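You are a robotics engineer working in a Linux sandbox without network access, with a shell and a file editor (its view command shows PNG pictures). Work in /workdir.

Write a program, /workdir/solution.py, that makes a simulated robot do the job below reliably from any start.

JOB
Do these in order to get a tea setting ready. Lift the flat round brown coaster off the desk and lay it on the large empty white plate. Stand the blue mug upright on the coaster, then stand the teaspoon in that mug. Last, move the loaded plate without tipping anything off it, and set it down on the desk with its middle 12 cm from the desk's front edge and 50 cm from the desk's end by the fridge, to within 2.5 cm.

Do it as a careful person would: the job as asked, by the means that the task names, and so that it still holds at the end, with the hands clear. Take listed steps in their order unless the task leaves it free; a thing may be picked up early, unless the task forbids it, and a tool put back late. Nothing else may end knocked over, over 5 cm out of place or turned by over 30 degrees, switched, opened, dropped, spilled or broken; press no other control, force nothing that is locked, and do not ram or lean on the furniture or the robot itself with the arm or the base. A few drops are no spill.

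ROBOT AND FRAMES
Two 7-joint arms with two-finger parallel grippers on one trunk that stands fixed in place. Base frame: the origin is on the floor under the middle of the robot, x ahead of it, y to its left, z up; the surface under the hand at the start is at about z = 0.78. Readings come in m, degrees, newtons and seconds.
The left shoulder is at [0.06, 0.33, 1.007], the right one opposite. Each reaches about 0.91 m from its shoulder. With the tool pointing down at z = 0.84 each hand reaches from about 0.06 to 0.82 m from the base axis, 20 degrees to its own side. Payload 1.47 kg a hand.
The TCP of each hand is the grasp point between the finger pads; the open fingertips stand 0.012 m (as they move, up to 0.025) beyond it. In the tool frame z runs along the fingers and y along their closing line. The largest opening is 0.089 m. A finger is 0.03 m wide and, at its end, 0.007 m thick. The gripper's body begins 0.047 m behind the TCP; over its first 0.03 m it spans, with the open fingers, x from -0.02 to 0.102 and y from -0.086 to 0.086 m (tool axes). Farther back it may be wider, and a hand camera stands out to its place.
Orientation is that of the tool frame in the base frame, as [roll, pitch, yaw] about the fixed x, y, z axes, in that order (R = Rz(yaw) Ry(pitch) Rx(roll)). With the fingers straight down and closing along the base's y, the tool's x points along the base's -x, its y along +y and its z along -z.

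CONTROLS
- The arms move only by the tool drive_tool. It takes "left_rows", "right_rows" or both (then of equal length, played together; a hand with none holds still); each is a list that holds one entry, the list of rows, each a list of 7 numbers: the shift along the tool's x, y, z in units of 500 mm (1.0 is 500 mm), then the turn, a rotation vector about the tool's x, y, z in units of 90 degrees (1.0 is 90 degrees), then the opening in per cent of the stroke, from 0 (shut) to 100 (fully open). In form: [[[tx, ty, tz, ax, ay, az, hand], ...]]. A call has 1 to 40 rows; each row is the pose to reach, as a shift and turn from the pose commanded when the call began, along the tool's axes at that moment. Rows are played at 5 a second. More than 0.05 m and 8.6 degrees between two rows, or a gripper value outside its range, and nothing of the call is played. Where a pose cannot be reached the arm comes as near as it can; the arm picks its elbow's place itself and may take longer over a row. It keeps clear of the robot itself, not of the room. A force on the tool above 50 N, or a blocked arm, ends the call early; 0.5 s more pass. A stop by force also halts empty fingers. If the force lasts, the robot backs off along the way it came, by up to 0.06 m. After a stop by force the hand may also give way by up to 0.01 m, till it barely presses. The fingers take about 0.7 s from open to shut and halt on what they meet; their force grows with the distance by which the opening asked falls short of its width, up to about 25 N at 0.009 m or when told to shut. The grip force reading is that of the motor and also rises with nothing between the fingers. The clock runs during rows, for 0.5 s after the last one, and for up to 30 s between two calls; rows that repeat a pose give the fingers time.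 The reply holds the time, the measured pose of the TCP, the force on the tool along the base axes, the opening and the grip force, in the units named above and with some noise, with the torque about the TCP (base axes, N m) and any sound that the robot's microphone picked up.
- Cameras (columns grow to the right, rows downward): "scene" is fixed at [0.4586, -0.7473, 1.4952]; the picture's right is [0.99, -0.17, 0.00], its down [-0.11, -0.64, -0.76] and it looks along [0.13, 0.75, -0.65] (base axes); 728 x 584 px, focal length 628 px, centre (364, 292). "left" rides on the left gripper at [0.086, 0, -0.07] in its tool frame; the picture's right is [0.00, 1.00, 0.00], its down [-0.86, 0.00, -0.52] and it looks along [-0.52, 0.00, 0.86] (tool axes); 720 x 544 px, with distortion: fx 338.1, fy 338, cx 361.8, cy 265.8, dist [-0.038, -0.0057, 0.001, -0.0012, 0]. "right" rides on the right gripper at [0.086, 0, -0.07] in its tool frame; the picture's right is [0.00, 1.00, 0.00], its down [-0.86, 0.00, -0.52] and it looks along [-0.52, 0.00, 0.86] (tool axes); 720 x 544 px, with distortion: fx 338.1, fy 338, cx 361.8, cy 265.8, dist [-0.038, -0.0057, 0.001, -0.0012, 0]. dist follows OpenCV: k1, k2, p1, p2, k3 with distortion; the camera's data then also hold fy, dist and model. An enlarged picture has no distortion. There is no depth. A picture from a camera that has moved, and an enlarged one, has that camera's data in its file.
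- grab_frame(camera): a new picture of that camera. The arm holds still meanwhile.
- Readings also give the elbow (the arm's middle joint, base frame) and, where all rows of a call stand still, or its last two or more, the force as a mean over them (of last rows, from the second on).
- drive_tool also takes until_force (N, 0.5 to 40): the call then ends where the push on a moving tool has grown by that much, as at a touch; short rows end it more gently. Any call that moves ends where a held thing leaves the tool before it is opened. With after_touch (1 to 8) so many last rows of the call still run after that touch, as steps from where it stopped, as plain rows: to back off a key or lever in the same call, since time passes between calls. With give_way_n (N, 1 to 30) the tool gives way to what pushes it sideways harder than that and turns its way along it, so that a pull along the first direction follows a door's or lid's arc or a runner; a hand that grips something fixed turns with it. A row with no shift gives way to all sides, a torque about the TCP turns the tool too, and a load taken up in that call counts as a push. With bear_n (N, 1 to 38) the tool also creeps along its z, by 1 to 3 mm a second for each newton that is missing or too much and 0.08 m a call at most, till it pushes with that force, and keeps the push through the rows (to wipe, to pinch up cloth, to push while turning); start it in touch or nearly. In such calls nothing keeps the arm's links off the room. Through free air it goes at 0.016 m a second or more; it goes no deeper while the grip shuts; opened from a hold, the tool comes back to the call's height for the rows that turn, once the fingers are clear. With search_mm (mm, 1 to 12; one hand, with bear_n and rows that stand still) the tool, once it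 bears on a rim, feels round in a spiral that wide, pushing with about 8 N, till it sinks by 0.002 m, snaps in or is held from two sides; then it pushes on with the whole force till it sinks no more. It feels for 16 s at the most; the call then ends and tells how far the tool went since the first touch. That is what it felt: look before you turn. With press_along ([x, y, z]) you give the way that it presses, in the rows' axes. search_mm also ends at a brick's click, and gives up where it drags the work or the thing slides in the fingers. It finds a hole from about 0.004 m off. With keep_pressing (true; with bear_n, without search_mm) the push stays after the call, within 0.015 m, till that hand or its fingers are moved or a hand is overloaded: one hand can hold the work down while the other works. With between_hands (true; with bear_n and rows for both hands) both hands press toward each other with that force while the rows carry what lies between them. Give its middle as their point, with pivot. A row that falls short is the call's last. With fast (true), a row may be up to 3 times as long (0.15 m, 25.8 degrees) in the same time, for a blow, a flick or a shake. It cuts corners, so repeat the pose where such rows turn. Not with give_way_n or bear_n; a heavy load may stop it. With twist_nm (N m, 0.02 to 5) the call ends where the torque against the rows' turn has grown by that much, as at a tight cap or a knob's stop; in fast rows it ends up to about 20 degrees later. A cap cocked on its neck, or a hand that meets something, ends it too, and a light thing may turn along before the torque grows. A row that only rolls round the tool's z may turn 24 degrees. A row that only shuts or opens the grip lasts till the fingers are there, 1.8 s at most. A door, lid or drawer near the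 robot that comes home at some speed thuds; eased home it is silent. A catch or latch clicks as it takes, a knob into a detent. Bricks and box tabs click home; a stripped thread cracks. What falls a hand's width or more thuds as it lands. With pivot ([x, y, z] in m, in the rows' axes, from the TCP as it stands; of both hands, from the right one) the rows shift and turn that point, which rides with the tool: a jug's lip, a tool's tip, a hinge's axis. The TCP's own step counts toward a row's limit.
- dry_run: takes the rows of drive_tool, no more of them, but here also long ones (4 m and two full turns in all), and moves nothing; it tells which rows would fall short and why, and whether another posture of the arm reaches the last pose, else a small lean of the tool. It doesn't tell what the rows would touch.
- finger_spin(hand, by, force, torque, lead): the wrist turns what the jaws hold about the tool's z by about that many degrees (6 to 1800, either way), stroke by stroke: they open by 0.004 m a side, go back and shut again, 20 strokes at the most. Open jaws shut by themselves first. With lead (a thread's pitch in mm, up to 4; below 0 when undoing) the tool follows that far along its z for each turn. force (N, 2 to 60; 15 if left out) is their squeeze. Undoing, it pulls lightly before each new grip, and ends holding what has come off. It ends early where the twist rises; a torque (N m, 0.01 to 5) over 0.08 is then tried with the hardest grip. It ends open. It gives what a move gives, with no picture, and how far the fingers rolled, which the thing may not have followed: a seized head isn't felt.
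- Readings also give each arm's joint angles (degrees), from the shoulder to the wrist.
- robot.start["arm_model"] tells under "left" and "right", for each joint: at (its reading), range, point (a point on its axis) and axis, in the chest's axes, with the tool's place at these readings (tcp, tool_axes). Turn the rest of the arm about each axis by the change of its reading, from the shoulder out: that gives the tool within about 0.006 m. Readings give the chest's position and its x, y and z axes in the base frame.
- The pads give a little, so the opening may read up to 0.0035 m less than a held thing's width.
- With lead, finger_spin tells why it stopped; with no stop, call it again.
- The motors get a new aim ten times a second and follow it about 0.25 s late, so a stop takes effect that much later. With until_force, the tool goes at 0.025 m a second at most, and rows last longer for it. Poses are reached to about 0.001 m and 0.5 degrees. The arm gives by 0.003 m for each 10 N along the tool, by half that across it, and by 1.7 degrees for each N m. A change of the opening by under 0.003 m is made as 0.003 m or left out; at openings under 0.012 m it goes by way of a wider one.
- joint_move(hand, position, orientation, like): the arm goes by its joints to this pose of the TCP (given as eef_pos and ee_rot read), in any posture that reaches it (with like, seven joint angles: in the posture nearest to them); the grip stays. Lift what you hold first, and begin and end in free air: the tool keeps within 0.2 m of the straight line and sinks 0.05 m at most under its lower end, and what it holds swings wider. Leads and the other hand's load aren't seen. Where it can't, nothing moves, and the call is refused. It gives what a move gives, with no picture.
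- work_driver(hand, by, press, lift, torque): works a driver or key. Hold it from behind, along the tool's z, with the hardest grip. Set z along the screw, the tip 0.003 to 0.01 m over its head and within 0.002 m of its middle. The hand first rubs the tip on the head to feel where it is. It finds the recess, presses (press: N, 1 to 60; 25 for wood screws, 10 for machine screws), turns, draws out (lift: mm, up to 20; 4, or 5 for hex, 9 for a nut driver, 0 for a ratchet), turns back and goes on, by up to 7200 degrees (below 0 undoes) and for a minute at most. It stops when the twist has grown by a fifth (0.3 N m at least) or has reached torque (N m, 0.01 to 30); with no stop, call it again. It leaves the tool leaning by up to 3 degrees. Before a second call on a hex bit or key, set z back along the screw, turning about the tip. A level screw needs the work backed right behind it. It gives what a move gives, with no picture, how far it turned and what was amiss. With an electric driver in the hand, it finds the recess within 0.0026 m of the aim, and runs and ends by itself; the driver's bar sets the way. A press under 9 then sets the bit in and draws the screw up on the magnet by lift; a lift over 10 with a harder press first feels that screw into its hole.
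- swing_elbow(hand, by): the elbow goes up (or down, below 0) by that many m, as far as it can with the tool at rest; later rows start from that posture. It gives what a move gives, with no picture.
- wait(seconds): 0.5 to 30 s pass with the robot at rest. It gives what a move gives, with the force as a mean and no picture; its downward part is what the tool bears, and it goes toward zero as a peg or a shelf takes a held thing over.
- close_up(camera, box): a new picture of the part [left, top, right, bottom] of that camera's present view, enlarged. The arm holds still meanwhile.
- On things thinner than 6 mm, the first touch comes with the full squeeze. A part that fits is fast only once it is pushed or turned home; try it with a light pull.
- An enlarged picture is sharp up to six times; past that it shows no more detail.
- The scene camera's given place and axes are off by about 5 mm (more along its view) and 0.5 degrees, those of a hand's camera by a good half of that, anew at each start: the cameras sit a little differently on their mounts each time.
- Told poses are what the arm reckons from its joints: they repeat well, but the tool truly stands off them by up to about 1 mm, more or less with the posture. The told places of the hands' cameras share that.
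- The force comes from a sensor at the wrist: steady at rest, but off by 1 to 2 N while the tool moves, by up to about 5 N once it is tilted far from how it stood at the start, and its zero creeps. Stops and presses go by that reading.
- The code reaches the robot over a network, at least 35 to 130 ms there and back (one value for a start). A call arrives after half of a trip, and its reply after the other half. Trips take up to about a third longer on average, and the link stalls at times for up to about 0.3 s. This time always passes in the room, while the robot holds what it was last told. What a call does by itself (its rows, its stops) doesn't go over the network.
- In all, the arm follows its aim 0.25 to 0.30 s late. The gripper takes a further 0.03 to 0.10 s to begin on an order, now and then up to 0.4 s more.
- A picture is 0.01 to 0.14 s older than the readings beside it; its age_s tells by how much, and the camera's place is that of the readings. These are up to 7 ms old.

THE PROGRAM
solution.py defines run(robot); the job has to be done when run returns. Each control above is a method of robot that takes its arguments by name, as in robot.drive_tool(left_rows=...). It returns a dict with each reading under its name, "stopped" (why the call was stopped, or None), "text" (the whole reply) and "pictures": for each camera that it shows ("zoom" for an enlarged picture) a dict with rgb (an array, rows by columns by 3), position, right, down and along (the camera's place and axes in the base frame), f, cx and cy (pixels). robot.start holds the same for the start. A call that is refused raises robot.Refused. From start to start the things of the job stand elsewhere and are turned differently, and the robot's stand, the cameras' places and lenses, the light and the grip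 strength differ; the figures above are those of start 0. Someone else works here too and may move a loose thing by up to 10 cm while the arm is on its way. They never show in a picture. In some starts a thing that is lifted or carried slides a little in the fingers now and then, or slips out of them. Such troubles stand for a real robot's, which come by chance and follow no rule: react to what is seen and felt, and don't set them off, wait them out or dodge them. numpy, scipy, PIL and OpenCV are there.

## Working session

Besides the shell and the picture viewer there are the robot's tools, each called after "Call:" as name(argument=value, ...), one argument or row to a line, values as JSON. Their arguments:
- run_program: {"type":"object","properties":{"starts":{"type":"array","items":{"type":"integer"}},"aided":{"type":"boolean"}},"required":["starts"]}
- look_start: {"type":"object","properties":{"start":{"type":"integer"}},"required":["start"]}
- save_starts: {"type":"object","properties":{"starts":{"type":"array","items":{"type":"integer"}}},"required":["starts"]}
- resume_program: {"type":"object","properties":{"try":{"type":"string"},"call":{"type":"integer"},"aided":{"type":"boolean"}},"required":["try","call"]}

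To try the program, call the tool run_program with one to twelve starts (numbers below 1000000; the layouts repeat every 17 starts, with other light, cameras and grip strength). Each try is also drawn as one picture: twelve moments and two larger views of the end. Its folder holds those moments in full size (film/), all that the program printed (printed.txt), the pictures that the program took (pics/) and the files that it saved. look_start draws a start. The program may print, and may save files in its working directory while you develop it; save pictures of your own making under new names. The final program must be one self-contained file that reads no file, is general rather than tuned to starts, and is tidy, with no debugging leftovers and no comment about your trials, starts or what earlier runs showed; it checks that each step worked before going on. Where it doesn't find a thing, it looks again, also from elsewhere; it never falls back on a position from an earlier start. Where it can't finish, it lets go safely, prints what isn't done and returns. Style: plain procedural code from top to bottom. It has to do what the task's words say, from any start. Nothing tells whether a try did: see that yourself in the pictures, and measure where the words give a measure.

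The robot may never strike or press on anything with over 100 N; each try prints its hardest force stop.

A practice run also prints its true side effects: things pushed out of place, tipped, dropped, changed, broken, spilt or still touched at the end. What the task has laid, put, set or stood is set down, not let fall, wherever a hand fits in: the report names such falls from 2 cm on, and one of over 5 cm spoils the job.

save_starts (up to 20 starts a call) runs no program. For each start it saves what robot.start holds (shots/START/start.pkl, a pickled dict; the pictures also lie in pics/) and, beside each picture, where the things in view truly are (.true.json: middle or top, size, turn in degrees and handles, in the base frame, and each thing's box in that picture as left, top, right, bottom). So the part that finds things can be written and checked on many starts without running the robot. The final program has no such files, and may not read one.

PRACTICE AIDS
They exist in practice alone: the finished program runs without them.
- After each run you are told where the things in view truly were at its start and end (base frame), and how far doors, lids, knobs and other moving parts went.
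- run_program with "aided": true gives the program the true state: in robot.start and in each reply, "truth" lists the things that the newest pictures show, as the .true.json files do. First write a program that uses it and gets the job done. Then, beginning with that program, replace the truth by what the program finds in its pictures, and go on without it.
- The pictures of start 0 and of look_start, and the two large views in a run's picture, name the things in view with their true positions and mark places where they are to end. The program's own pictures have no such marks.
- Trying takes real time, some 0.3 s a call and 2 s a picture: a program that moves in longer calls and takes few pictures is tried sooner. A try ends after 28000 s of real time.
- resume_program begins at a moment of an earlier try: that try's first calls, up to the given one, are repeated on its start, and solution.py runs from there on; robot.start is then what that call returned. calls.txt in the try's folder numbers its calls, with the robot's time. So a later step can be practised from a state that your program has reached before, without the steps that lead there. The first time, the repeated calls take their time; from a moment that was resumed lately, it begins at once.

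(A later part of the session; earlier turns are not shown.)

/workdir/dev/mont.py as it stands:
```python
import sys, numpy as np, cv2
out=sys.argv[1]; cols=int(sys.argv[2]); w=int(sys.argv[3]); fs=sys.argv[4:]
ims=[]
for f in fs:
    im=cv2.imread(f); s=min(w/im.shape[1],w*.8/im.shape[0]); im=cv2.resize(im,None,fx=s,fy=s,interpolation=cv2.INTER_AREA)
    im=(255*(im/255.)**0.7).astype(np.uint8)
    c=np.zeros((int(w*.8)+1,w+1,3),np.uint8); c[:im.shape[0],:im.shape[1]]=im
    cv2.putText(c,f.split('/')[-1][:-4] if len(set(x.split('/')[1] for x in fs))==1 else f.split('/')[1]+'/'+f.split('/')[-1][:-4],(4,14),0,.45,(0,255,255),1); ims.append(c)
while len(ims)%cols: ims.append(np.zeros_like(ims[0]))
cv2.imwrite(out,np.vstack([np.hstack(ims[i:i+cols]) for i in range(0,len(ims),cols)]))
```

```bash
cd /workdir; cat dev/p2_move.py; cat dev/p3_job.py; cat dev/p9_dbg.py
```

```text
# ---------------------------------------------------------------- moving

def call(control, **arguments):
    reply = getattr(S["robot"], control)(**arguments)
    if "left_eef_pos" in reply:
        S["readings"] = reply
    return reply


def gap(a, b):
    """Distance and angle between two poses."""
    return np.linalg.norm(a[0] - b[0]), np.degrees(Rotation.from_matrix(a[1].T @ b[1]).magnitude())


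def blend(a, b, s):
    swing = Rotation.from_matrix(a[1].T @ b[1]).as_rotvec()
    return a[0] + s * (b[0] - a[0]), a[1] @ Rotation.from_rotvec(s * swing).as_matrix()


def play(steps, openings, **options):
    """Play up to 40 steps {hand: pose} as one call and keep track of the commanded poses.

    Gives the reason why the hands did not arrive, or None.
    """
    rows = {}
    for hand in steps[0]:
        p0, R0 = S["aim"][hand]
        rows[hand + "_rows"] = [[
            [*(R0.T @ (step[hand][0] - p0) / 0.5).tolist(),
             *(Rotation.from_matrix(R0.T @ step[hand][1]).as_rotvec(degrees=True) / 90).tolist(),
             float(np.clip(100 * opening[hand] / STROKE, 0, 100))] for step, opening in zip(steps, openings)]]
    stopped = call("drive_tool", **rows, **options)["stopped"]
    trouble = stopped
    for hand in steps[0]:
        now, aim = pose(hand), steps[-1][hand]
        if stopped:
            line = [S["aim"][hand]] + [step[hand] for step in steps]
            line = [blend(a, b, s) for a, b in zip(line, line[1:]) for s in np.linspace(0, 1, 11)]
            aim = min(line, key=lambda q: np.dot(gap(q, now), (1, 0.0005)))
        off, angle = gap(aim, now)
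        if off > 0.007 or angle > 3:
            aim, trouble = now, trouble or "fell short"
        S["aim"][hand], S["opening"][hand] = aim, openings[-1][hand]
    return trouble


def glide(path, speed=0.2, spin=35.0, opening=None, rest=0, **options):
    """Follow path(s) -> {hand: pose} from s = 0 to 1, easing in and out; the grip may change on the way."""
    probe = [path(s) for s in np.linspace(0, 1, 6)]
    seconds = max(np.max(np.sum([gap(a[hand], b[hand]) for a, b in zip(probe, probe[1:])], 0) / (speed, spin))
                  for hand in probe[0])
    count = int(np.ceil(max(1.0, 5 * 1.3 * seconds)))
    ramp_up = np.minimum(1, np.minimum(np.arange(count) + 1, count - np.arange(count)) / (1 + 0.2 * count))
    steps = [path(s) for s in [*(np.cumsum(ramp_up) / ramp_up.sum()), *[1.0] * rest]]
    openings = [{hand: S["opening"][hand] if opening is None else opening for hand in probe[0]}] * len(steps)
    for first in range(0, len(steps), 40):
        trouble = play(steps[first:first + 40], openings[first:first + 40], **options)
        if trouble:
            return trouble
    return None


def move(goals, **options):
    """Go straight to {hand: pose}."""
    start = dict(S["aim"])
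    return glide(lambda s: {hand: blend(start[hand], goal, s) for hand, goal in goals.items()}, **options)


def shifted(poses, by):
    return {hand: (p + by, R) for hand, (p, R) in poses.items()}


def shift(hands, by, **options):
    return move(shifted({hand: S["aim"][hand] for hand in hands}, np.asarray(by, float)), **options)


def grip(hands, opening):
    return shift(hands, np.zeros(3), opening=opening, rest=2)


def feel_down(hands, distance, force=3.0):
    """Go down slowly until something is touched, and tell whether it was."""
    return bool(shift(hands, -UP * distance, speed=0.018, until_force=force))


def rise(hands, height=CLEAR):
    """Go straight up to that height over the desk; a stretched arm draws back as it needs to."""
    goals = {}
    for hand in hands:
        p, R = S["aim"][hand]
        if p[2] < S["desk"] + height - 0.002:
            p = at(p, height)
            back = heading(bearing(shoulder(hand) - p))
            goals[hand] = (p + back * max(0.0, 0.02 - spare_reach(hand, p, R)), R)
    return move(goals, speed=0.15) if goals else None


def swing(hand, p, R):
    """Go by the joints, high over the desk, into a posture with the elbow up and the wrist unwound."""
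    outward = bearing(p - shoulder(hand)) * S["arm"][hand]["axis"][0][2]
    try:
        stopped = call("joint_move", hand=hand, position=p.tolist(), like=[float(outward), 5, 0, 110, 0, 50, 0],
                       orientation=Rotation.from_matrix(R).as_euler("xyz", degrees=True).tolist())["stopped"]
    except S["robot"].Refused:
        return move({hand: (p, R)})
    S["aim"][hand] = pose(hand) if stopped else (p, R)
    return stopped


def travel(goals, opening=None):
    """Bring the hands to {hand: pose} from above."""
    rise(goals)
    order = list(goals)
    if len(order) == 2 and goals["right"][0][1] < S["aim"]["right"][0][1]:
        order.reverse()
    for hand in order:
        p, R = goals[hand]
        swing(hand, at(p, max(CLEAR, p[2] - S["desk"])), R)
    return move(goals, opening=opening, rest=1)


def side_of(hand):
    return 1 if hand == "left" else -1


def other(hand):
    return HANDS[hand == "left"]


def park(hands, ahead=0.0, tilt=25):
    """Hold the open hands high and to their sides, with the cameras on the desk."""
    goals = {hand: (at((0.42 + ahead, 0.36 * side_of(hand)), 0.34), tilted(0, tilt)) for hand in hands}
    goals = {hand: goal for hand, goal in goals.items() if np.dot(gap(goal, S["aim"][hand]), (1, 0.002)) > 0.01}
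    if goals:
        travel(goals, opening=STROKE)


# ---------------------------------------------------------------- choosing poses

def shoulder(hand):
    return S["arm"][hand]["point"][0]


def spare_reach(hand, p, R):
    """How much farther the arm could stretch its wrist with the tool at this pose."""
    d = p - 0.2468 * R[:, 2] - shoulder(hand)
    ahead = d @ R[:, 2]
    return 0.6488 - np.hypot(ahead, np.linalg.norm(d - ahead * R[:, 2]) - 0.076)


def strain(poses):
    """Cost of poses: 0 with the arms half bent, 1 at full stretch or folded up, and steeply more beyond."""
    cost = 0.0
    for hand, (p, R) in poses.items():
        spare = spare_reach(hand, p, R)
        cost += max(0, 1 - spare / 0.05) ** 2 + 400 * max(0, 0.005 - spare) + max(0, spare - 0.38) / 0.08
    return cost


def crowding(poses, opening, pics):
    """How many points of the hands lie where every picture shows something other than the bare desk."""
    half, tip = opening / 2, tip_length(opening)
    rings = [(tip, 0.015, half + 0.007), (-0.01, 0.016, half + 0.016), (-0.04, 0.016, half + 0.04),
             (-0.07, 0.03, 0.055), (-0.1, 0.05, 0.05), (-0.13, 0.045, 0.045), (-0.17, 0.045, 0.045),
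             (-0.21, 0.05, 0.05), (-0.25, 0.05, 0.05)]
    skin = [((x + 0.01) * np.cos(a), (y + 0.01) * np.sin(a), z)
            for z, x, y in rings for a in np.radians(np.arange(0, 360, 30))]
    skin += [(x, y, z) for x in (0.07, 0.11) for y in (-0.025, 0.025) for z in (-0.045, -0.09)]
    points = np.vstack([p + np.array(skin) @ R.T for p, R in poses.values()])
    points[:, 2] = np.maximum(points[:, 2], S["desk"] + 0.012)
    views, clear = 0, False
    for pic in pics:
        colour, seen = sample(pic, points[None])
        foreign = (blueness(colour) > 0.25) | (colour[..., 0] < -0.75) | (colour[..., 1] > 0.4)
        views, clear = views + seen[0], clear | (seen[0] * ~foreign[0] > 0)
    low = on_desk(points, 0.0) & (points[:, 2] < S["desk"] + 0.22)
    return int((low & (views >= 2) & ~clear).sum())


def pair(centre, yaw, radius, lean, opening, splay=0.0, pitch=0.0):
    """Both hands leaning away from a round thing, with the ends of their lower pads at radius from its centre.

    Their cameras face yaw. splay moves both round toward the robot; pitch tips the far side up.
    """
    poses, tip = {}, turn(heading(yaw + 90), -pitch)
    for hand in HANDS:
        side = side_of(hand)
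        facing = yaw + side * splay
        R = turn(heading(facing), -side * lean) @ tilted(facing, 0)
        p = radius * heading(facing + side * 90) - R @ (0, -side * opening / 2, tip_length(opening))
        poses[hand] = (centre + tip @ p, tip @ R)
    return poses


def squeeze_force(yaw):
    return float((reading("left", "ft_force") - reading("right", "ft_force")) @ heading(yaw + 90)) / 2


# ---------------------------------------------------------------- looking

def look(*cameras):
    return [develop(call("grab_frame", camera=camera)["pictures"][camera], camera) for camera in cameras]


def spot(name, pics, near=None, reach=0.12, **options):
    """Where the pictures show that thing, within reach of near or anywhere on the desk; None if nowhere."""
    finder, size, needed = {"coaster": (find_coaster, 0.07, 0.5), "plate": (find_plate, 0.13, 0.4),
                            "mug": (find_mug, 0.05, 0.2), "teaspoon": (find_spoon, 0.1, 0.4)}[name]
    area, step = (DESK_AREA, 0.0025) if near is None else (around(near, reach + size), 0.0012)
    hits = [dict(finder(pic, area, step, **options), camera=pic["position"]) for pic in pics]
    hits = [hit for hit in hits if hit["score"] > needed]
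    if not hits:
        return None
    best = max(hits, key=lambda hit: hit["score"])
    hits = [hit for hit in hits if apart(hit["at"], best["at"]) < 0.03]
    weights = [hit["score"] ** 2 / (0.1 + np.linalg.norm(hit["camera"] - hit["at"]) ** 2) ** 2 for hit in hits]
    return dict(best, at=np.average([hit["at"] for hit in hits], 0, weights))


def survey(ahead=0.0, tilt=25):
    park(HANDS, ahead, tilt)
    S["views"] = look("left", "right", "scene")
    return S["views"]


def search(name, **options):
    """Look over the whole desk for a thing, from several places if need be."""
    for ahead, tilt in ((0.0, 25), (0.15, 50), (0.12, 5), (-0.06, 45)):
        found = spot(name, survey(ahead, tilt), **options)
        if found:
            return found
    raise GiveUp("the " + name + " is not to be seen")


def measure_desk(start):
    """Find the desk's front edge and its end by the fridge, and from them the plate's goal."""
    for ahead, tilt in ((0.0, 25), (0.06, 15), (0.12, 30)):
        left, right, scene = survey(ahead, tilt)
        front = find_edge(left, (0.6, 0.2), 180, 0.4, 0.3)
        end = find_edge(left, at(front["at"], 0) - 0.27 * heading(front["yaw"]), front["yaw"] - 90, 0.7, 0.17)
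        if min(front["score"], end["score"]) > 0.3 and abs(wrap(front["yaw"] - end["yaw"] - 90)) < 4:
            break
    else:
        raise GiveUp("the desk's edges are not to be seen")
    S["inward"], S["along"] = -heading(front["yaw"]), heading(front["yaw"] + 90)
    S["corner"] = front["at"] + S["along"] * ((end["at"] - front["at"]) @ S["along"])
    S["goal"] = S["corner"] + FROM_FRONT * S["inward"] + FROM_END * S["along"]


# ---------------------------------------------------------------- the coaster

COASTER_LEAN, COASTER_OPENING, COASTER_SQUEEZE = 28.0, 0.025, 6.0


def coaster_hands(centre, yaw, radius, pitch=0.0):
    return pair(centre, yaw, radius, COASTER_LEAN, COASTER_OPENING, pitch=pitch)


def choose_coaster_hold(place, pitches, wish):
    """The bearing and pitch at which both hands best reach round a coaster at that place."""
    def cost(choice):
        yaw, pitch = choice
        poses = coaster_hands(at(place, 0.01), yaw, COASTER_R + 0.012, pitch)
        return strain(poses) + crowding(poses, COASTER_OPENING, S["views"]) + pitch / 12 + abs(yaw - wish) / 100

    return min(((yaw, pitch) for yaw in range(-60, 61, 5) for pitch in pitches), key=cost)


def take_coaster(coaster):
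    """Squeeze the coaster between both hands and lift it. Gives the hold, or None where it was not lifted."""
    yaw, _ = choose_coaster_hold(coaster, [0], 0)
    travel(coaster_hands(at(coaster, 0.09), yaw, COASTER_R + 0.03), COASTER_OPENING)
    for height in (0.025, 0.022, 0.022, 0.022):
        seen = spot("coaster", look(*HANDS), coaster)
        if seen is None or apart(seen["at"], coaster) > 0.03:
            return None
        settled = height < 0.025 and apart(seen["at"], coaster) < 0.005
        coaster = seen["at"]
        if move(coaster_hands(at(coaster, 0.012 if settled else height), yaw, COASTER_R + 0.012), speed=0.1):
            return None
        if settled:
            break
    floor = {}
    for hand in HANDS:
        if not feel_down([hand], 0.025):
            return None
        floor[hand] = S["aim"][hand][0][2] - coaster_hands(at(coaster, 0), yaw, COASTER_R)[hand][0][2]
    level = float(np.mean(list(floor.values())))

    def hands(centre, bearing_, radius, pitch=0.0):
        return {hand: (p + UP * (floor[hand] - level), R)
                for hand, (p, R) in coaster_hands(centre, bearing_, radius, pitch).items()}

    slack, radius = squeeze_force(yaw), COASTER_R - 0.004
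    for _ in range(3):
        move(hands(at(coaster, level), yaw, radius), speed=0.02, rest=2)
        missing = COASTER_SQUEEZE - (squeeze_force(yaw) - slack)
        if missing < 1.5:
            break
        radius -= min(0.003, missing / 1300)
    else:
        return None
    move(hands(at(coaster, 0.04), yaw, radius), speed=0.04, rest=2)
    if squeeze_force(yaw) - slack < 2:
        return None
    return {"hands": hands, "centre": at(coaster, 0.04), "yaw": yaw, "pitch": 0.0, "radius": radius, "slack": slack}


def carry_coaster(hold, place):
    """Carry the held coaster level with the desk to over that place, and tell whether it is still held."""
    yaw, pitch = choose_coaster_hold(place, [0, 6, 12, 18, 24], hold["yaw"])
    start = np.array([*hold["centre"], hold["yaw"], hold["pitch"]])
    end = np.array([*at(place, 0.04), yaw, pitch])

    def path(s):
        x, y, z, bearing_, tip = start + s * (end - start)
        return hold["hands"](np.array([x, y, z]), bearing_, hold["radius"], tip)

    trouble = glide(path, speed=0.1, spin=20, rest=2)
    hold.update(centre=end[:3], yaw=yaw, pitch=pitch)
    return not trouble and squeeze_force(yaw) - hold["slack"] > 1.5


def part_hands():
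    """Draw both hands apart and up."""
    out = unit(at(S["aim"]["left"][0], 0) - at(S["aim"]["right"][0], 0))
    for away, up in ((0.009, 0.003), (0.02, 0.07)):
        move({hand: (S["aim"][hand][0] + side_of(hand) * away * out + UP * up, S["aim"][hand][1]) for hand in HANDS},
             speed=0.02 + up)


def lay_coaster():
    for _ in range(6):
        coaster = search("coaster")["at"]
        plate = (spot("plate", S["views"]) or search("plate"))["at"]
        if apart(coaster, plate) < 0.015:
            return
        hold = take_coaster(coaster)
        if hold:
            for _ in range(4):
                if not carry_coaster(hold, plate):
                    break
                seen = spot("plate", look(*HANDS), plate)
                if seen is None:
                    break
                if apart(seen["at"], plate) < 0.004:
                    feel_down(HANDS, 0.045)
                    break
                plate = seen["at"]
        part_hands()
    raise GiveUp("the coaster would not go onto the plate")


# ---------------------------------------------------------------- the mug

MUG_OPENING = 0.036


def mug_hand(top, yaw, tilt, side, short=0.0):
    """Tool pose that pinches the mug's wall at its left (side 1) or right, as deep as its round mouth allows."""
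    sin, cos = np.sin(np.radians(tilt)), np.cos(np.radians(tilt))
    chord = 0.041
    sunk = min(0.032, (chord - FINGER_W * cos) / sin if chord * cos > FINGER_W else chord * sin)
    corner = top + side * 0.033 * heading(yaw + 90) + (sunk * sin - chord / 2 - short) * heading(yaw) - UP * sunk * cos
    R = tilted(yaw, tilt)
    return corner - R @ (-FINGER_W / 2, 0, tip_length(0.01)), R


def choose_mug_hold(top, handle, target):
    """The hand, bearing, tilt and side that reach both the mug and the target and keep off the handle."""
    def cost(choice):
        hand, yaw, tilt, side, short = choice
        there = bearing(target - shoulder(hand))
        return (strain({hand: mug_hand(top + UP * 0.02, yaw, tilt, side, short)})
                + strain({hand: mug_hand(at(target, MUG_H + 0.04), there, tilt, side)})
                + max(0, 75 - abs(wrap(yaw + side * 90 - handle))) / 8 + tilt / 80 + short * 40
                + abs(wrap(yaw - bearing(top - shoulder(hand)))) / 100 + apart(top, shoulder(hand)))

    return min(((hand, bearing(top - shoulder(hand)) + off, tilt, side, short) for hand in HANDS
                for off in (-30, -15, 0, 15, 30) for tilt in (20, 35, 50, 60) for side in (1, -1)
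                for short in (0.0, 0.009)), key=cost)


def holds(hand):
    """Whether the shut fingers have something between them."""
    return reading(hand, "opening") > 0.002


def take_mug(top, target):
    """Pinch the mug's wall and lift it. Gives the hand and the mug's foot in the tool frame, or None."""
    base = top[2] - S["desk"] - MUG_H
    votes = sum(handle_votes(pic, spot("mug", [pic], top, 0.03, base=base)["at"])
                for pic in S["views"] if spot("mug", [pic], top, 0.03, base=base))
    hand, yaw, tilt, side, short = choose_mug_hold(top, 5 * np.argmax(votes), target)
    park([other(hand)])
    p, R = mug_hand(top, yaw, max(tilt, 45), 0)
    travel({hand: (p - 0.11 * heading(yaw) + UP * 0.1, R)}, MUG_OPENING)
    pics = look(hand)
    seen = spot("mug", pics, top, base=base)
    if seen is None or apart(seen["at"], top) > 0.04:
        return None
    top = at(seen["at"], base + MUG_H)
    votes = votes + handle_votes(pics[0], top)
    choice = choose_mug_hold(top, 5 * np.argmax(votes), target)
    if choice[0] == hand:
        _, yaw, tilt, side, short = choice
    for _ in range(3):
        move(shifted({hand: mug_hand(top, yaw, tilt, side, short)}, UP * 0.04), speed=0.12, rest=1)
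        seen = spot("mug", look(hand), top, base=base)
        if seen is None or apart(seen["at"], top) > 0.03:
            return None
        moved, top = apart(seen["at"], top), at(seen["at"], base + MUG_H)
        if moved < 0.008:
            break
    p, R = mug_hand(top, yaw, tilt, side, short)
    move({hand: (p + UP * 0.033, R)}, speed=0.05)
    empty = reading(hand, "ft_force")[2]
    if move({hand: (p, R)}, speed=0.025, until_force=3) and gap(pose(hand), (p, R))[0] > 0.006:
        return None
    grip([hand], 0)
    shift([hand], UP * (0.04 - base) - 0.008 * heading(yaw), speed=0.04, rest=3)
    if not holds(hand) or empty - reading(hand, "ft_force")[2] < 1.2:
        return None
    return hand, R.T @ (top - UP * MUG_H - short * heading(yaw) - p), yaw


def stand_mug():
    base = PLATE_FLOOR + COASTER_H
    for _ in range(6):
        top = search("mug")["at"] + UP * 0.001
        plate = (spot("plate", S["views"]) or search("plate"))["at"]
        if apart(top, plate) < PLATE_R:
            top = at((spot("mug", S["views"], top, 0.04, base=base) or {"at": top})["at"], base + MUG_H)
        coaster = spot("coaster", S["views"], plate, 0.03, base=PLATE_FLOOR)
        target = coaster["at"] if coaster else plate
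        if apart(top, target) < 0.013:
            return
        taken = take_mug(top, target)
        if taken:
            hand, foot, yaw = taken
            R = turn(UP, wrap(bearing(target - shoulder(hand)) - yaw)) @ S["aim"][hand][1]
            back = heading(bearing(shoulder(hand) - target))
            if not move({hand: (at(target + 0.1 * back, 0.04) - R @ foot, R)}, speed=0.12, spin=25):
                seen = spot("coaster", look(hand), target, base=PLATE_FLOOR)
                target = seen["at"] if seen else target
                if not move({hand: (at(target, 0.04) - R @ foot, R)}, speed=0.08):
                    feel_down([hand], 0.045, 3.5)
        for hand in HANDS:
            if S["opening"][hand] < STROKE:
                grip([hand], MUG_OPENING)
                rise([hand], 0.17)
    raise GiveUp("the mug would not go onto the coaster")


# ---------------------------------------------------------------- the teaspoon

SPOON_OPENING, SPOON_GRIP = 0.03, 0.018


def spoon_hand(spoon, height):
    """Tool pose with the fingertips that high over the desk on both sides of the handle's end."""
    place = spoon["at"] - (SPOON_L / 2 - SPOON_GRIP) * heading(spoon["yaw"])
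    return at(place, height + tip_length(SPOON_OPENING)), tilted(spoon["yaw"] + 180, 0)


def take_spoon(spoon):
    """Pinch the teaspoon by the end of its handle and lift it. Gives the hand, or None."""
    hand = min(HANDS, key=lambda h: apart(spoon["at"], shoulder(h)))
    park([other(hand)])
    travel({hand: spoon_hand(spoon, 0.13)}, STROKE)
    for height in (0.06, 0.02, 0.02, 0.02, 0.02):
        yaws = spoon["yaw"] + np.r_[-12:12.1:2, 174:187:4]
        seen = spot("teaspoon", look(hand), spoon["at"], 0.04, yaws=yaws)
        if seen is None or abs(wrap(seen["yaw"] - spoon["yaw"])) > 90:
            return None
        settled = S["aim"][hand][0][2] < S["desk"] + 0.06 and apart(seen["at"], spoon["at"]) < 0.006
        spoon = seen
        move({hand: spoon_hand(spoon, 0.01 if settled else height)}, speed=0.1, rest=1,
             opening=SPOON_OPENING if settled else 0.06)
        if settled:
            break
    feel_down([hand], 0.02)
    shift([hand], UP * 0.001)
    grip([hand], 0)
    shift([hand], UP * 0.04, speed=0.05)
    return hand if holds(hand) else None


def stand_spoon():
    base = PLATE_FLOOR + COASTER_H
    tip = np.array([SPOON_GRIP - SPOON_L, 0, tip_length(0.01) - 0.012])
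    for _ in range(5):
        spoon = search("teaspoon")
        top = (spot("mug", S["views"], base=base) or search("mug", base=base))["at"]
        hand = take_spoon(spoon)
        if hand:
            def over(place, yaw, height):
                R = tilted(yaw, 75)
                return {hand: (at(place - 0.008 * heading(yaw), height) - R @ tip, R)}

            straight = bearing(top - shoulder(hand))
            yaw = min(straight + np.arange(-60, 61, 10),
                      key=lambda a: strain(over(top, a, 0.06)) + abs(a - straight) / 100)
            rise([hand])
            swing(hand, *over(top - 0.09 * heading(yaw), yaw, base + MUG_H + 0.05)[hand])
            seen = spot("mug", look(hand), top, base=base)
            top = seen["at"] if seen else top
            move(over(top, yaw, base + MUG_H + 0.03), speed=0.1)
            move(over(top, yaw, base + MUG_H + 0.008), speed=0.06)
            if holds(hand):
                touched = feel_down([hand], MUG_H + 0.02, 2.5)
                depth = S["desk"] + base + MUG_H - (pose(hand)[0] + pose(hand)[1] @ tip)[2]
                if touched and holds(hand) and depth > MUG_H - 0.03:
                    grip([hand], 0.04)
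                    shift([hand], UP * 0.03 - 0.08 * heading(yaw), speed=0.06)
                    look(hand)
                    return
        for hand in HANDS:
            if S["opening"][hand] < STROKE:
                grip([hand], SPOON_OPENING)
    raise GiveUp("the teaspoon would not go into the mug")


# ---------------------------------------------------------------- the loaded plate

PLATE_LEAN, PLATE_OPENING, PLATE_GRIP_R = 55.0, 0.027, 0.085


def choose_plate_hold(plate):
    def cost(choice):
        yaw, splay = choice
        poses = pair(at(plate, 0.006), yaw, PLATE_R + 0.01, PLATE_LEAN, PLATE_OPENING, splay)
        inner = pair(at(plate, 0.006), yaw, PLATE_GRIP_R, PLATE_LEAN, PLATE_OPENING, splay)
        return (strain(poses) + (crowding(poses, PLATE_OPENING, S["views"])
                                 + crowding(inner, PLATE_OPENING, S["views"])) / 3 + splay / 20 + abs(yaw) / 80)

    return min(((yaw, splay) for yaw in range(-40, 41, 5) for splay in range(0, 31, 5)), key=cost)


def move_plate():
    for _ in range(5):
        plate = search("plate")["at"]
        if apart(plate, S["goal"]) < 0.012:
            return
        yaw, splay = choose_plate_hold(plate)

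        def hands(height, radius, opening=PLATE_OPENING, place=None, facing=yaw):
            return pair(at(plate if place is None else place, height), facing, radius, PLATE_LEAN, opening, splay)

        travel(hands(0.11, PLATE_R + 0.035), PLATE_OPENING)
        seen = spot("plate", look(*HANDS), plate)
        if seen is None or apart(seen["at"], plate) > 0.03:
            continue
        plate = seen["at"]
        move(hands(0.018, PLATE_R + 0.014), speed=0.1)
        look(*HANDS)
        floor = []
        for hand in HANDS:
            feel_down([hand], 0.025)
            floor.append(S["aim"][hand][0][2] - hands(0, PLATE_R)[hand][0][2])
        level = max(floor) + 0.001
        move(hands(level, PLATE_R + 0.014))
        move(hands(level, PLATE_GRIP_R), speed=0.02, rest=2)
        look("left")
        for opening in (0.018, 0.009):
            move(hands(level + 0.001, PLATE_GRIP_R, opening), opening=opening, speed=0.02)
        grip(HANDS, 0)
        look("left")
        move(hands(level + 0.025, PLATE_GRIP_R, 0.009), speed=0.025, rest=3)
        look("left", "scene")
        glide(lambda s: hands(level + 0.025, PLATE_GRIP_R, 0.009, plate + s * (S["goal"] - plate), yaw * (1 - s)),
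              speed=0.08, spin=15, rest=2)
        look("left")
        plate = S["goal"]
        move(hands(level + 0.002, PLATE_GRIP_R, 0.009, facing=0), speed=0.018, until_force=8)
        for opening in (0.009, 0.018, PLATE_OPENING):
            move(hands(level, PLATE_GRIP_R, opening, facing=0), opening=opening, speed=0.02)
        move(hands(level, PLATE_R + 0.02, facing=0), speed=0.03)
        move(hands(0.08, PLATE_R + 0.045, facing=0), speed=0.1)
    raise GiveUp("the plate would not go to its place")


def run(robot):
    S.clear()
    S.update({"robot": robot, "readings": robot.start, "desk": DESK_HEIGHT, "desk colour": {}})
    S["aim"] = {hand: pose(hand) for hand in HANDS}
    S["opening"] = {hand: STROKE for hand in HANDS}
    load_arms(robot.start)
    first = [develop(pic, camera) for camera, pic in robot.start["pictures"].items()]
    try:
        measure_desk(first)
        lay_coaster()
        stand_mug()
        stand_spoon()
        move_plate()
        print("The tea setting is ready.")
    except GiveUp as reason:
        print("Not done:", reason)


# ---- DEBUG OVERLAY (development only)
import sys as _sys, pickle as _pk, time as _t
_D={'truth':{}, 'n':0, 'pics':[]}
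_call,_spot,_run,_develop,_md=call,spot,run,develop,measure_desk
_NAME={'plate':'side plate'}
def _who():
    f=_sys._getframe(2); out=[]
    while f and len(out)<2:
        n=f.f_code.co_name
        if n not in('play','glide','move','shift','<listcomp>','<genexpr>','look','call','<lambda>'): out.append('%s:%d'%(n,f.f_lineno))
        f=f.f_back
    return '<'.join(out)
def _f(v,k=1): return '['+' '.join('%.*f'%(k,x) for x in v)+']'
def call(control,**a):
    _D['n']+=1
    try: r=_call(control,**a)
    except Exception as e:
        print('#%d %s %s REFUSED %s'%(_D['n'],control,_who(),e)); raise
    if r.get('truth'):
        _D['now']={t['name']:t for t in r['truth']}; 
        for n,t in _D['now'].items():
            o=_D['truth'].get(n)
            if n in('coaster','side plate','mug','teaspoon') and (o is None or np.abs(np.array(o['centre'])-t['centre']).max()>0.0015 or abs(o['tilt']-t['tilt'])>1):
                print('      T',n,t['centre'],t['yaw'],'tilt',t['tilt'],t['foot_top_z']); _D['truth'][n]=t
            elif o is None: _D['truth'][n]=t
    if control in('drive_tool','joint_move'):
        hs=[h for h in HANDS if h+'_rows' in a or a.get('hand')==h]
        print('#%d t%.0f %s'%(_D['n'],r['time_s'],_who()),*['%s p%s F%s o%.4f%s'%(h[0],_f(r[h+'_eef_pos'],4),_f(r[h+'_ft_force']),r[h+'_opening'],' q'+_f(r[h+'_joint angles'],0) if control=='joint_move' or len(a[h+'_rows'][0])>14 else '') for h in hs],('STOP '+r['stopped'][:110]) if r['stopped'] else '')
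        for l in r['text'].split('\n'):
            if not l.startswith(('left_','right_','time_s','chest','left joints','right joints','stopped','truth')) and l.strip(): print('      TXT',l[:200])
    return r
def develop(pic,camera):
    p=_develop(pic,camera); p['camera']=camera; p['n']=_D['n']
    _D['pics'].append({'pic':{k:v for k,v in pic.items() if k!='rgb'},'camera':camera,'n':_D['n'],'readings':{k:v for k,v in S['readings'].items() if k not in('pictures','truth','arm_model')},'truth':dict(_D['truth']),'jpg':cv2.imencode('.png',pic['rgb'])[1] if 0 else None})
    return p
def spot(name,pics,near=None,*a,**k):
    r=_spot(name,pics,near,*a,**k); t=_D['truth'].get(_NAME.get(name,name)); e=''
    if r is not None and t:
        c=np.array(t['centre'])
        if name=='mug': c=c-0.019*heading(t['yaw'])
        e='err '+_f((r['at']-c)[:2]*1000,0)+(' yaw %.0f'%wrap(r['yaw']-t['yaw']) if 'yaw' in r else '')
    print('   see',name,_who(),''.join(p['camera'][0] for p in pics),'#%d'%pics[-1]['n'],'NONE' if r is None else '%s %.2f %s'%(_f(r['at'][:2],3),r['score'],e))
    return r
def measure_desk(*a):
    _md(*a); t=_D['truth'].get('desk top fridge end')
    print('   goal',_f(S['goal'][:2],4),'yaw %.1f'%bearing(S['inward']),'err '+_f((S['goal'][:2]-np.array(t['top'][:2])+[0.23,0.09])*1000,0) if t else '')
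def _wrap(name):
    f=globals()[name]
    def g(*a,**k):
        r=f(*a,**k); print('   choose',name,r); return r
    globals()[name]=g
for _n in [n for n in list(globals()) if n.startswith('choose_')]: _wrap(_n)
def run(robot):
    for t in robot.start.get('truth') or []: _D['truth'][t['name']]=t
    try: _run(robot)
    finally:
        _pk.dump({'pics':_D['pics'],'arm_model':robot.start['arm_model'],'S':{k:S.get(k) for k in('desk','desk colour','corner','inward','along','goal','arm')}},open('dbg.pkl','wb'))
        print('END calls',_D['n'],'t',S['readings']['time_s'])
```

```bash
cd /workdir; head -c 9000 runs/008_start0/printed.txt; ls runs/008_start0 runs/008_start0/pics | head -100; cat dev/data.py; cat dev/t4.py
```

```text
#1 t4 swing:464<travel:480 r p[0.4201 -0.3602 1.1202] F[0.2 0.5 -0.1] o0.0888 q[-5 -42 -1 136 2 61 -6] 
#2 t7 swing:464<travel:480 l p[0.4199 0.3604 1.1196] F[0.0 -0.1 0.1] o0.0888 q[-5 -43 -1 137 2 61 -6] 
#3 t8 travel:481<park:497 l p[0.4199 0.3602 1.1198] F[-0.1 0.0 -0.1] o0.0888 r p[0.4202 -0.3601 1.1202] F[0.2 0.6 -0.2] o0.0888 
   goal [0.4624 0.1262] yaw -0.5 err [2 6]
   see coaster search:591<lay_coaster:696 lrs #9 [0.480 0.207] 1.00 err [-2 3]
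   see plate lay_coaster:697<run:954 lrs #9 [0.591 -0.028] 0.91 err [-3 -3]
   choose choose_coaster_hold (0, 0)
#10 t11 swing:464<travel:480 l p[0.4802 0.2882 1.0306] F[-0.3 -0.2 0.4] o0.0888 q[17 -10 -24 120 25 75 -14] 
#11 t13 swing:464<travel:480 r p[0.4798 0.1282 1.0300] F[-0.5 0.3 0.4] o0.0888 q[42 14 -1 96 27 53 28] 
#12 t14 travel:481<take_coaster:634 l p[0.4799 0.2883 0.8977] F[-0.1 0.0 -0.1] o0.0249 r p[0.4794 0.1269 0.8976] F[-0.3 0.3 0.3] o0.0249 
   see coaster take_coaster:636<lay_coaster:700 lr #14 [0.481 0.204] 1.00 err [-1 0]
#15 t16 take_coaster:641<lay_coaster:700 l p[0.4808 0.2671 0.8318] F[-0.2 -0.2 -0.1] o0.0249 r p[0.4816 0.1414 0.8328] F[-0.5 0.4 0.5] o0.0249 
   see coaster take_coaster:636<lay_coaster:700 lr #17 [0.482 0.204] 1.00 err [0 -0]
#18 t17 take_coaster:641<lay_coaster:700 l p[0.4824 0.2665 0.8199] F[-0.1 -0.1 0.0] o0.0249 r p[0.4829 0.1411 0.8210] F[-0.1 0.1 0.5] o0.0249 
#19 t19 feel_down:445<take_coaster:647 l p[0.4820 0.2663 0.8105] F[-0.4 0.0 1.0] o0.0249 STOP stopped in row 6 (left hand): the force on the tool changed by as much as was asked; the commanded pose now li
#20 t21 feel_down:445<take_coaster:647 r p[0.4820 0.1405 0.8107] F[-0.3 0.1 0.7] o0.0249 STOP stopped in row 6 (right hand): the force on the tool changed by as much as was asked; the commanded pose now l
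#21 t23 take_coaster:658<lay_coaster:700 l p[0.4818 0.2530 0.8109] F[-0.2 3.7 0.0] o0.0255 r p[0.4828 0.1543 0.8108] F[-1.1 -4.2 1.8] o0.0255 
#22 t24 take_coaster:658<lay_coaster:700 l p[0.4830 0.2525 0.8110] F[-0.1 5.7 0.0] o0.0260 r p[0.4832 0.1544 0.8109] F[-1.1 -5.6 2.1] o0.0255 
      T coaster [0.483, 0.203, 0.819] -37.0 tilt 1 [0.815, 0.823]
#23 t26 take_coaster:665<lay_coaster:700 l p[0.4826 0.2521 0.8478] F[0.0 5.5 -0.1] o0.0260 r p[0.4832 0.1540 0.8461] F[-0.7 -5.5 -0.2] o0.0260 
   choose choose_coaster_hold (0, 0)
      T coaster [0.593, -0.028, 0.82] -37.0 tilt 1 [0.816, 0.824]
#24 t31 carry_coaster:681<lay_coaster:703 l p[0.5924 0.0215 0.8483] F[-0.1 4.8 0.0] o0.0255 q[31 30 -8 102 43 46 -6] r p[0.5935 -0.0773 0.8473] F[-0.5 -4.6 0.0] o0.0255 q[17 26 1 106 38 45 -9] 
   see plate lay_coaster:705<run:954 lr #26 [0.593 -0.026] 0.80 err [-1 -1]
      T coaster [0.593, -0.028, 0.789] -37.0 tilt 0 [0.786, 0.792]
#27 t34 feel_down:445<lay_coaster:709 l p[0.5923 0.0219 0.8170] F[-0.1 1.2 -0.1] o0.0252 q[32 33 -9 102 46 44 -10] r p[0.5939 -0.0774 0.8170] F[-0.5 -1.3 0.2] o0.0252 q[17 30 2 106 40 42 -11] STOP stopped in row 13 (right hand): the force on the tool changed by as much as was asked; the commanded pose now 
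#28 t35 part_hands:690<lay_coaster:712 l p[0.5926 0.0306 0.8201] F[-0.2 -0.3 0.1] o0.0249 r p[0.5934 -0.0862 0.8198] F[-0.5 0.2 0.0] o0.0249 
#29 t37 part_hands:690<lay_coaster:712 l p[0.5920 0.0504 0.8910] F[-0.3 -0.2 -0.2] o0.0249 r p[0.5935 -0.1061 0.8906] F[-0.6 0.2 0.0] o0.0249 
#30 t39 rise:457<travel:474 l p[0.5927 0.0495 1.0306] F[-0.3 -0.2 -0.2] o0.0249 r p[0.5934 -0.1055 1.0305] F[-0.3 0.2 0.2] o0.0249 
#31 t41 swing:464<travel:480 r p[0.4191 -0.3607 1.1200] F[0.2 0.8 -0.2] o0.0249 q[-5 -43 -1 137 2 61 -6] 
#32 t43 swing:464<travel:480 l p[0.4200 0.3604 1.1201] F[0.1 -0.1 0.1] o0.0249 q[-5 -42 -1 136 2 61 -7] 
#33 t45 travel:481<park:497 l p[0.4200 0.3605 1.1200] F[0.1 -0.1 -0.1] o0.0885 r p[0.4198 -0.3600 1.1197] F[0.0 0.7 0.2] o0.0885 
   see coaster search:591<lay_coaster:696 lrs #36 [0.591 -0.031] 1.00 err [-2 -3]
   see plate lay_coaster:697<run:954 lrs #36 [0.591 -0.028] 0.91 err [-3 -3]
   see mug search:591<stand_mug:792 lrs #39 [0.938 0.122] 0.69 err [3 -21]
   see plate stand_mug:793<run:955 lrs #39 [0.591 -0.028] 0.91 err [-3 -3]
   see coaster stand_mug:796<run:955 lrs #39 [0.590 -0.031] 1.00 err [-3 -3]
   see mug take_mug:754<stand_mug:800 l #37 NONE
   see mug take_mug:754<stand_mug:800 r #38 NONE
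   see mug take_mug:754<stand_mug:800 s #39 [0.937 0.123] 0.71 err [2 -21]
   see mug take_mug:754<stand_mug:800 s #39 [0.937 0.123] 0.71 err [2 -21]
   choose choose_mug_hold ('left', 1.701769250597959, 60, 1, 0.0)
#40 t49 swing:464<travel:480 l p[0.8212 0.1190 1.0307] F[-0.1 -0.1 0.1] o0.0885 q[52 46 -46 86 21 4 14] 
#41 t50 travel:481<take_mug:759 l p[0.8210 0.1196 0.9843] F[-0.1 0.1 -0.1] o0.0361 
   see mug take_mug:761<stand_mug:800 l #42 [0.935 0.148] 0.43 err [1 5]
   choose choose_mug_hold ('left', 3.2689805529519695, 60, 1, 0.0)
#43 t52 take_mug:770<stand_mug:800 l p[0.9268 0.1806 0.9244] F[-0.1 0.1 0.0] o0.0361 
   see mug take_mug:771<stand_mug:800 l #44 NONE
#45 t54 grip:440<stand_mug:812 l p[0.9267 0.1806 0.9245] F[-0.1 0.1 0.0] o0.0361 
#46 t55 rise:457<stand_mug:813 l p[0.9244 0.1808 0.9503] F[0.1 0.0 -0.2] o0.0361 
#47 t56 rise:457<travel:474 l p[0.9194 0.1821 1.0302] F[0.0 0.2 -0.2] o0.0361 
#48 t59 swing:464<travel:480 l p[0.4194 0.3605 1.1197] F[-0.2 0.3 0.0] o0.0361 q[-5 -43 -1 137 2 61 -6] 
#49 t60 travel:481<park:497 l p[0.4198 0.3602 1.1199] F[0.1 0.2 -0.1] o0.0885 
   see mug search:591<stand_mug:792 lrs #52 [0.935 0.122] 0.69 err [0 -21]
   see plate stand_mug:793<run:955 lrs #52 [0.591 -0.028] 0.91 err [-3 -3]
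   see coaster stand_mug:796<run:955 lrs #52 [0.590 -0.031] 1.00 err [-3 -3]
   see mug take_mug:754<stand_mug:800 l #50 NONE
   see mug take_mug:754<stand_mug:800 r #51 NONE
   see mug take_mug:754<stand_mug:800 s #52 [0.937 0.123] 0.71 err [2 -21]
   see mug take_mug:754<stand_mug:800 s #52 [0.937 0.123] 0.71 err [2 -21]
   choose choose_mug_hold ('left', 1.6651269709473677, 60, 1, 0.0)
#53 t64 swing:464<travel:480 l p[0.8186 0.1188 1.0294] F[0.2 0.1 0.2] o0.0885 q[52 45 -45 87 21 3 14] 
#54 t65 travel:481<take_mug:759 l p[0.8183 0.1191 0.9841] F[0.2 0.3 -0.1] o0.0364 
   see mug take_mug:761<stand_mug:800 l #55 [0.937 0.148] 0.45 err [2 5]
   choose choose_mug_hold ('left', 3.2832950601520157, 60, 1, 0.0)
#56 t68 take_mug:770<stand_mug:800 l p[0.9274 0.1807 0.9240] F[0.1 0.1 0.0] o0.0364 
   see mug take_mug:771<stand_mug:800 l #57 NONE
#58 t69 grip:440<stand_mug:812 l p[0.9273 0.1806 0.9243] F[0.1 0.1 -0.1] o0.0364 
#59 t70 rise:457<stand_mug:813 l p[0.9241 0.1816 0.9496] F[0.2 0.0 0.0] o0.0364 
#60 t71 rise:457<travel:474 l p[0.9187 0.1815 1.0309] F[0.4 0.1 0.0] o0.0364 
#61 t74 swing:464<travel:480 l p[0.4194 0.3602 1.1202] F[0.2 0.0 0.0] o0.0364 q[-5 -42 -1 136 2 61 -6] 
#62 t75 travel:481<park:497 l p[0.4197 0.3601 1.1203] F[0.0 0.0 -0.2] o0.0888 
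   see mug search:591<stand_mug:792 lrs #65 [0.938 0.122] 0.68 err [3 -21]
   see plate stand_mug:793<run:955 lrs #65 [0.591 -0.028] 0.91 err [-3 -3]
   see coaster stand_mug:796<run:955 lrs #65 [0.589 -0.031] 1.00 err [-4 -3]
   see mug take_mug:754<stand_mug:800 l #63 NONE
   see mug take_mug:754<stand_mug:800 r #64 NONE
   see mug take_mug:754<stand_mug:800 s #65 [0.937 0.123] 0.70 err [2 -21]
   see mug take_mug:754<stand_mug:800 s #65 [0.937 0.123] 0.70 err [2 -21]
   choose choose_mug_hold ('left', 1.701769250597959, 60, 1, 0.0)
#66 t80 swing:464<travel:480 l p[0.8206 0.1198 1.0298] F[0.1 0.1 -0.1] o0.0888 q[52 45 -45 86 20 3 15] 
#67 t82 travel:481<take_mug:759 l p[0.8206 0.1187 0.9842] F[0.1 0.2 -0.1] o0.0361 
   see mug take_mug:761<stand_mug:800 l #68 [0.935 0.148] 0.43 err [1 5]
   choose choose_mug_hold ('left', 3.2689805529519695, 60, 1, 0.0)
#69 t84 take_mug:770<stand_mug:800 l p[0.9272 0.1803 0.9243] F[0.2 0.1 -0.1] o0.0361 
   see mug take_mug:771<stand_mug:800 l #70 NONE
#71 t85 grip:440<stand_mug:812 l p[0.9271 0.1802 0.9246] F[-0.1 0.1 -0.1] o0.0361 
#72 t86 rise:457<stand_mug:813 l p[0.9248 0.1806 0.9502] F[0.2 -0.1 -0.1] o0.0361 
#73 t88 rise:457<travel:474 l p[0.9187 0.1815 1.0308] F[-0.1 0.0 -0.3] o0.0361 
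#74 t91 swing:464<travel:480 l p[0.4199 0.3605 1.1204] F[-0.1 0.0 -0.3] o0.0361 q[-5 -42 -1 136 2 61 -6] 
#75 t92 travel:481<park:497 l p[0.4202 0.3603 1.1205] F[-0.1 -0.2 -0.1] o0.0885 
   see mug search:591<stand_mug:792 lrs #78 [0.938 0.122] 0.69 err [3 -21]
   see plate stand_mug:793<run:955 lrs #78 [0.591 -0.028] 0.91 err [-3 -3]
   see coaster stand_mug:796<run:955 lrs #78 [0.590 -0.031] 1.00 err [-3 -3]
   see mug take_mug:754<stand_mug:800 l #76 NONE
   see mug take_mug:754<stand_mug:800 r #77 NONE
   see mug take_mug:754<stand_mug:800 s #78 [0.937 0.123] 0.71 err [2 -21]
   see mug take_mug:754<stand_mug:800 s #78 [0.937 0.123] 0.71 err [2 -21]
   choose choose_mug_hold ('left', 1.701769250597959, 60, 1, 0.0)
#79 t96 swing:464<travel:480 l p[0.8206 0.1198 1.0304] F[0.0 0.2 -0.2] o0.0885 q[52 45 -45 86 21 3 14] 
#80 t98 travel:481<take_mug:759 l p[0.8203 0.1191 0.9845] F[0.0 0.1 -0.1] o0.0356 
   see mug take_mug:761<stanruns/008_start0:
calls.txt
dbg.pkl
film
film.png
pics
printed.txt
solution.py

runs/008_start0/pics:
000_left.json
000_left.png
000_right.json
000_right.png
000_scene.json
000_scene.png
005_left.json
005_left.png
006_right.json
006_right.png
007_scene.json
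007_scene.png
008_left.json
008_left.png
009_right.json
009_right.png
010_scene.json
010_scene.png
015_left.json
015_left.png
016_right.json
016_right.png
018_left.json
018_left.png
019_right.json
019_right.png
029_left.json
029_left.png
030_right.json
030_right.png
040_left.json
040_left.png
041_right.json
041_right.png
042_scene.json
042_scene.png
043_left.json
043_left.png
044_right.json
044_right.png
045_scene.json
045_scene.png
048_left.json
048_left.png
051_left.json
051_left.png
058_left.json
058_left.png
059_right.json
059_right.png
060_scene.json
060_scene.png
063_left.json
063_left.png
066_left.json
066_left.png
073_left.json
073_left.png
074_right.json
074_right.png
075_scene.json
075_scene.png
079_left.json
079_left.png
081_left.json
081_left.png
088_left.json
088_left.png
089_right.json
089_right.png
090_scene.json
090_scene.png
094_left.json
094_left.png
096_left.json
096_left.png
103_left.json
103_left.png
104_right.json
104_right.png
105_scene.json
105_scene.png
108_left.json
108_left.png
111_left.json
111_left.png
118_left.json
118_left.png
119_right.json
119_right.png
import pickle,json,glob,os,numpy as np,cv2
def start(i):
    s=pickle.load(open(f'/workdir/shots/{i}/start.pkl','rb')); T={}
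    for cam in ['scene','left','right']:
        for t in json.load(open(f'/workdir/shots/{i}/pics/000_{cam}.true.json'))['things']: T[t['name']]=t
    return s,T
def hd(a): return np.array([np.cos(np.radians(a)),np.sin(np.radians(a)),0.0])
def mug_axis(t): return np.array(t['centre'])-0.019*hd(t['yaw'])
def loadpic(f):
    j=json.load(open(f[:-4]+'.json')); p={k:np.array(v) if isinstance(v,list) else v for k,v in j.items()}
    p['rgb']=cv2.imread(f)[:,:,::-1].copy(); return p
import sys,time
for f in('p0_head','p1_see','data'): exec(open(f'dev/{f}.py').read())
np.set_printoptions(precision=3,suppress=True,linewidth=200)
ids=range(int(sys.argv[1]),int(sys.argv[2]))
for i in ids:
    s,T=start(i); S.clear(); S.update({'readings':s,'desk':0.78,'desk colour':{}}); load_arms(s)
    for c in('scene','left','right'):
        pic=develop(s['pictures'][c],c); o=f'{i:2d} {c[0]}'
        if i<3: cv2.imwrite(f'dev/mask{i}{c}.png',(pic['rgb'][:,:,::-1]*(1.5)+(1-pic['free'][...,None])*np.array([0,0,90])).clip(0,255).astype(np.uint8))
        for n,f,tr in(('c',find_coaster,T['coaster']['centre']),('p',find_plate,T['side plate']['centre']),('m',find_mug,mug_axis(T['mug'])),('s',find_spoon,T['teaspoon']['centre'])):
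            t=time.time(); r=f(pic,DESK_AREA,0.002 if n!='s' else 0.0025); e=(r['at']-tr)[:2]*1000
            o+=' | %s %.2f %4.0f %4.0f'%(n,r['score'],*e)
            if n=='s': o+=' %4.0f'%wrap(r['yaw']-T['teaspoon']['yaw'])
            if n=='m': v=handle_votes(pic,r['at']); o+=' h%4.0f %.2f'%(wrap(5*np.argmax(v)-T['mug']['yaw']),v.max())
        print(o,flush=True)
```

```bash
cd /workdir; python3 dev/mont.py dev/m.png 2 720 runs/008_start0/pics/048_left.png runs/008_start0/pics/051_left.png runs/008_start0/pics/043_left.png runs/008_start0/pics/045_scene.png; cat runs/008_start0/calls.txt | head -60 | cut -c1-150
```

```text
1 3.5 s joint_move
2 6.9 s joint_move
3 7.9 s drive_tool
4 7.9 s grab_frame
5 8.0 s grab_frame
6 8.1 s grab_frame
7 8.6 s grab_frame
8 8.7 s grab_frame
9 8.8 s grab_frame
10 10.7 s joint_move
11 12.6 s joint_move
12 14.3 s drive_tool
13 14.4 s grab_frame
14 14.5 s grab_frame
15 16.2 s drive_tool
16 16.2 s grab_frame
17 16.3 s grab_frame
18 17.1 s drive_tool
19 18.9 s drive_tool
20 20.6 s drive_tool
21 22.8 s drive_tool
22 23.9 s drive_tool
23 26.3 s drive_tool
24 30.7 s drive_tool
25 30.8 s grab_frame
26 30.9 s grab_frame
27 34.2 s drive_tool
28 35.4 s drive_tool
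29 37.1 s drive_tool
30 39.1 s drive_tool
31 41.1 s joint_move
32 43.2 s joint_move
33 44.8 s drive_tool
34 44.8 s grab_frame
35 44.9 s grab_frame
36 45.0 s grab_frame
37 45.5 s grab_frame
38 45.6 s grab_frame
39 45.7 s grab_frame
40 48.8 s joint_move
41 50.0 s drive_tool
42 50.0 s grab_frame
43 52.5 s drive_tool
44 52.5 s grab_frame
45 53.8 s drive_tool
46 54.8 s drive_tool
47 56.1 s drive_tool
48 58.9 s joint_move
49 60.3 s drive_tool
50 60.3 s grab_frame
51 60.4 s grab_frame
52 60.5 s grab_frame
53 63.8 s joint_move
54 65.0 s drive_tool
55 65.0 s grab_frame
56 67.5 s drive_tool
57 67.5 s grab_frame
58 68.8 s drive_tool
59 69.7 s drive_tool
60 71.2 s drive_tool
```

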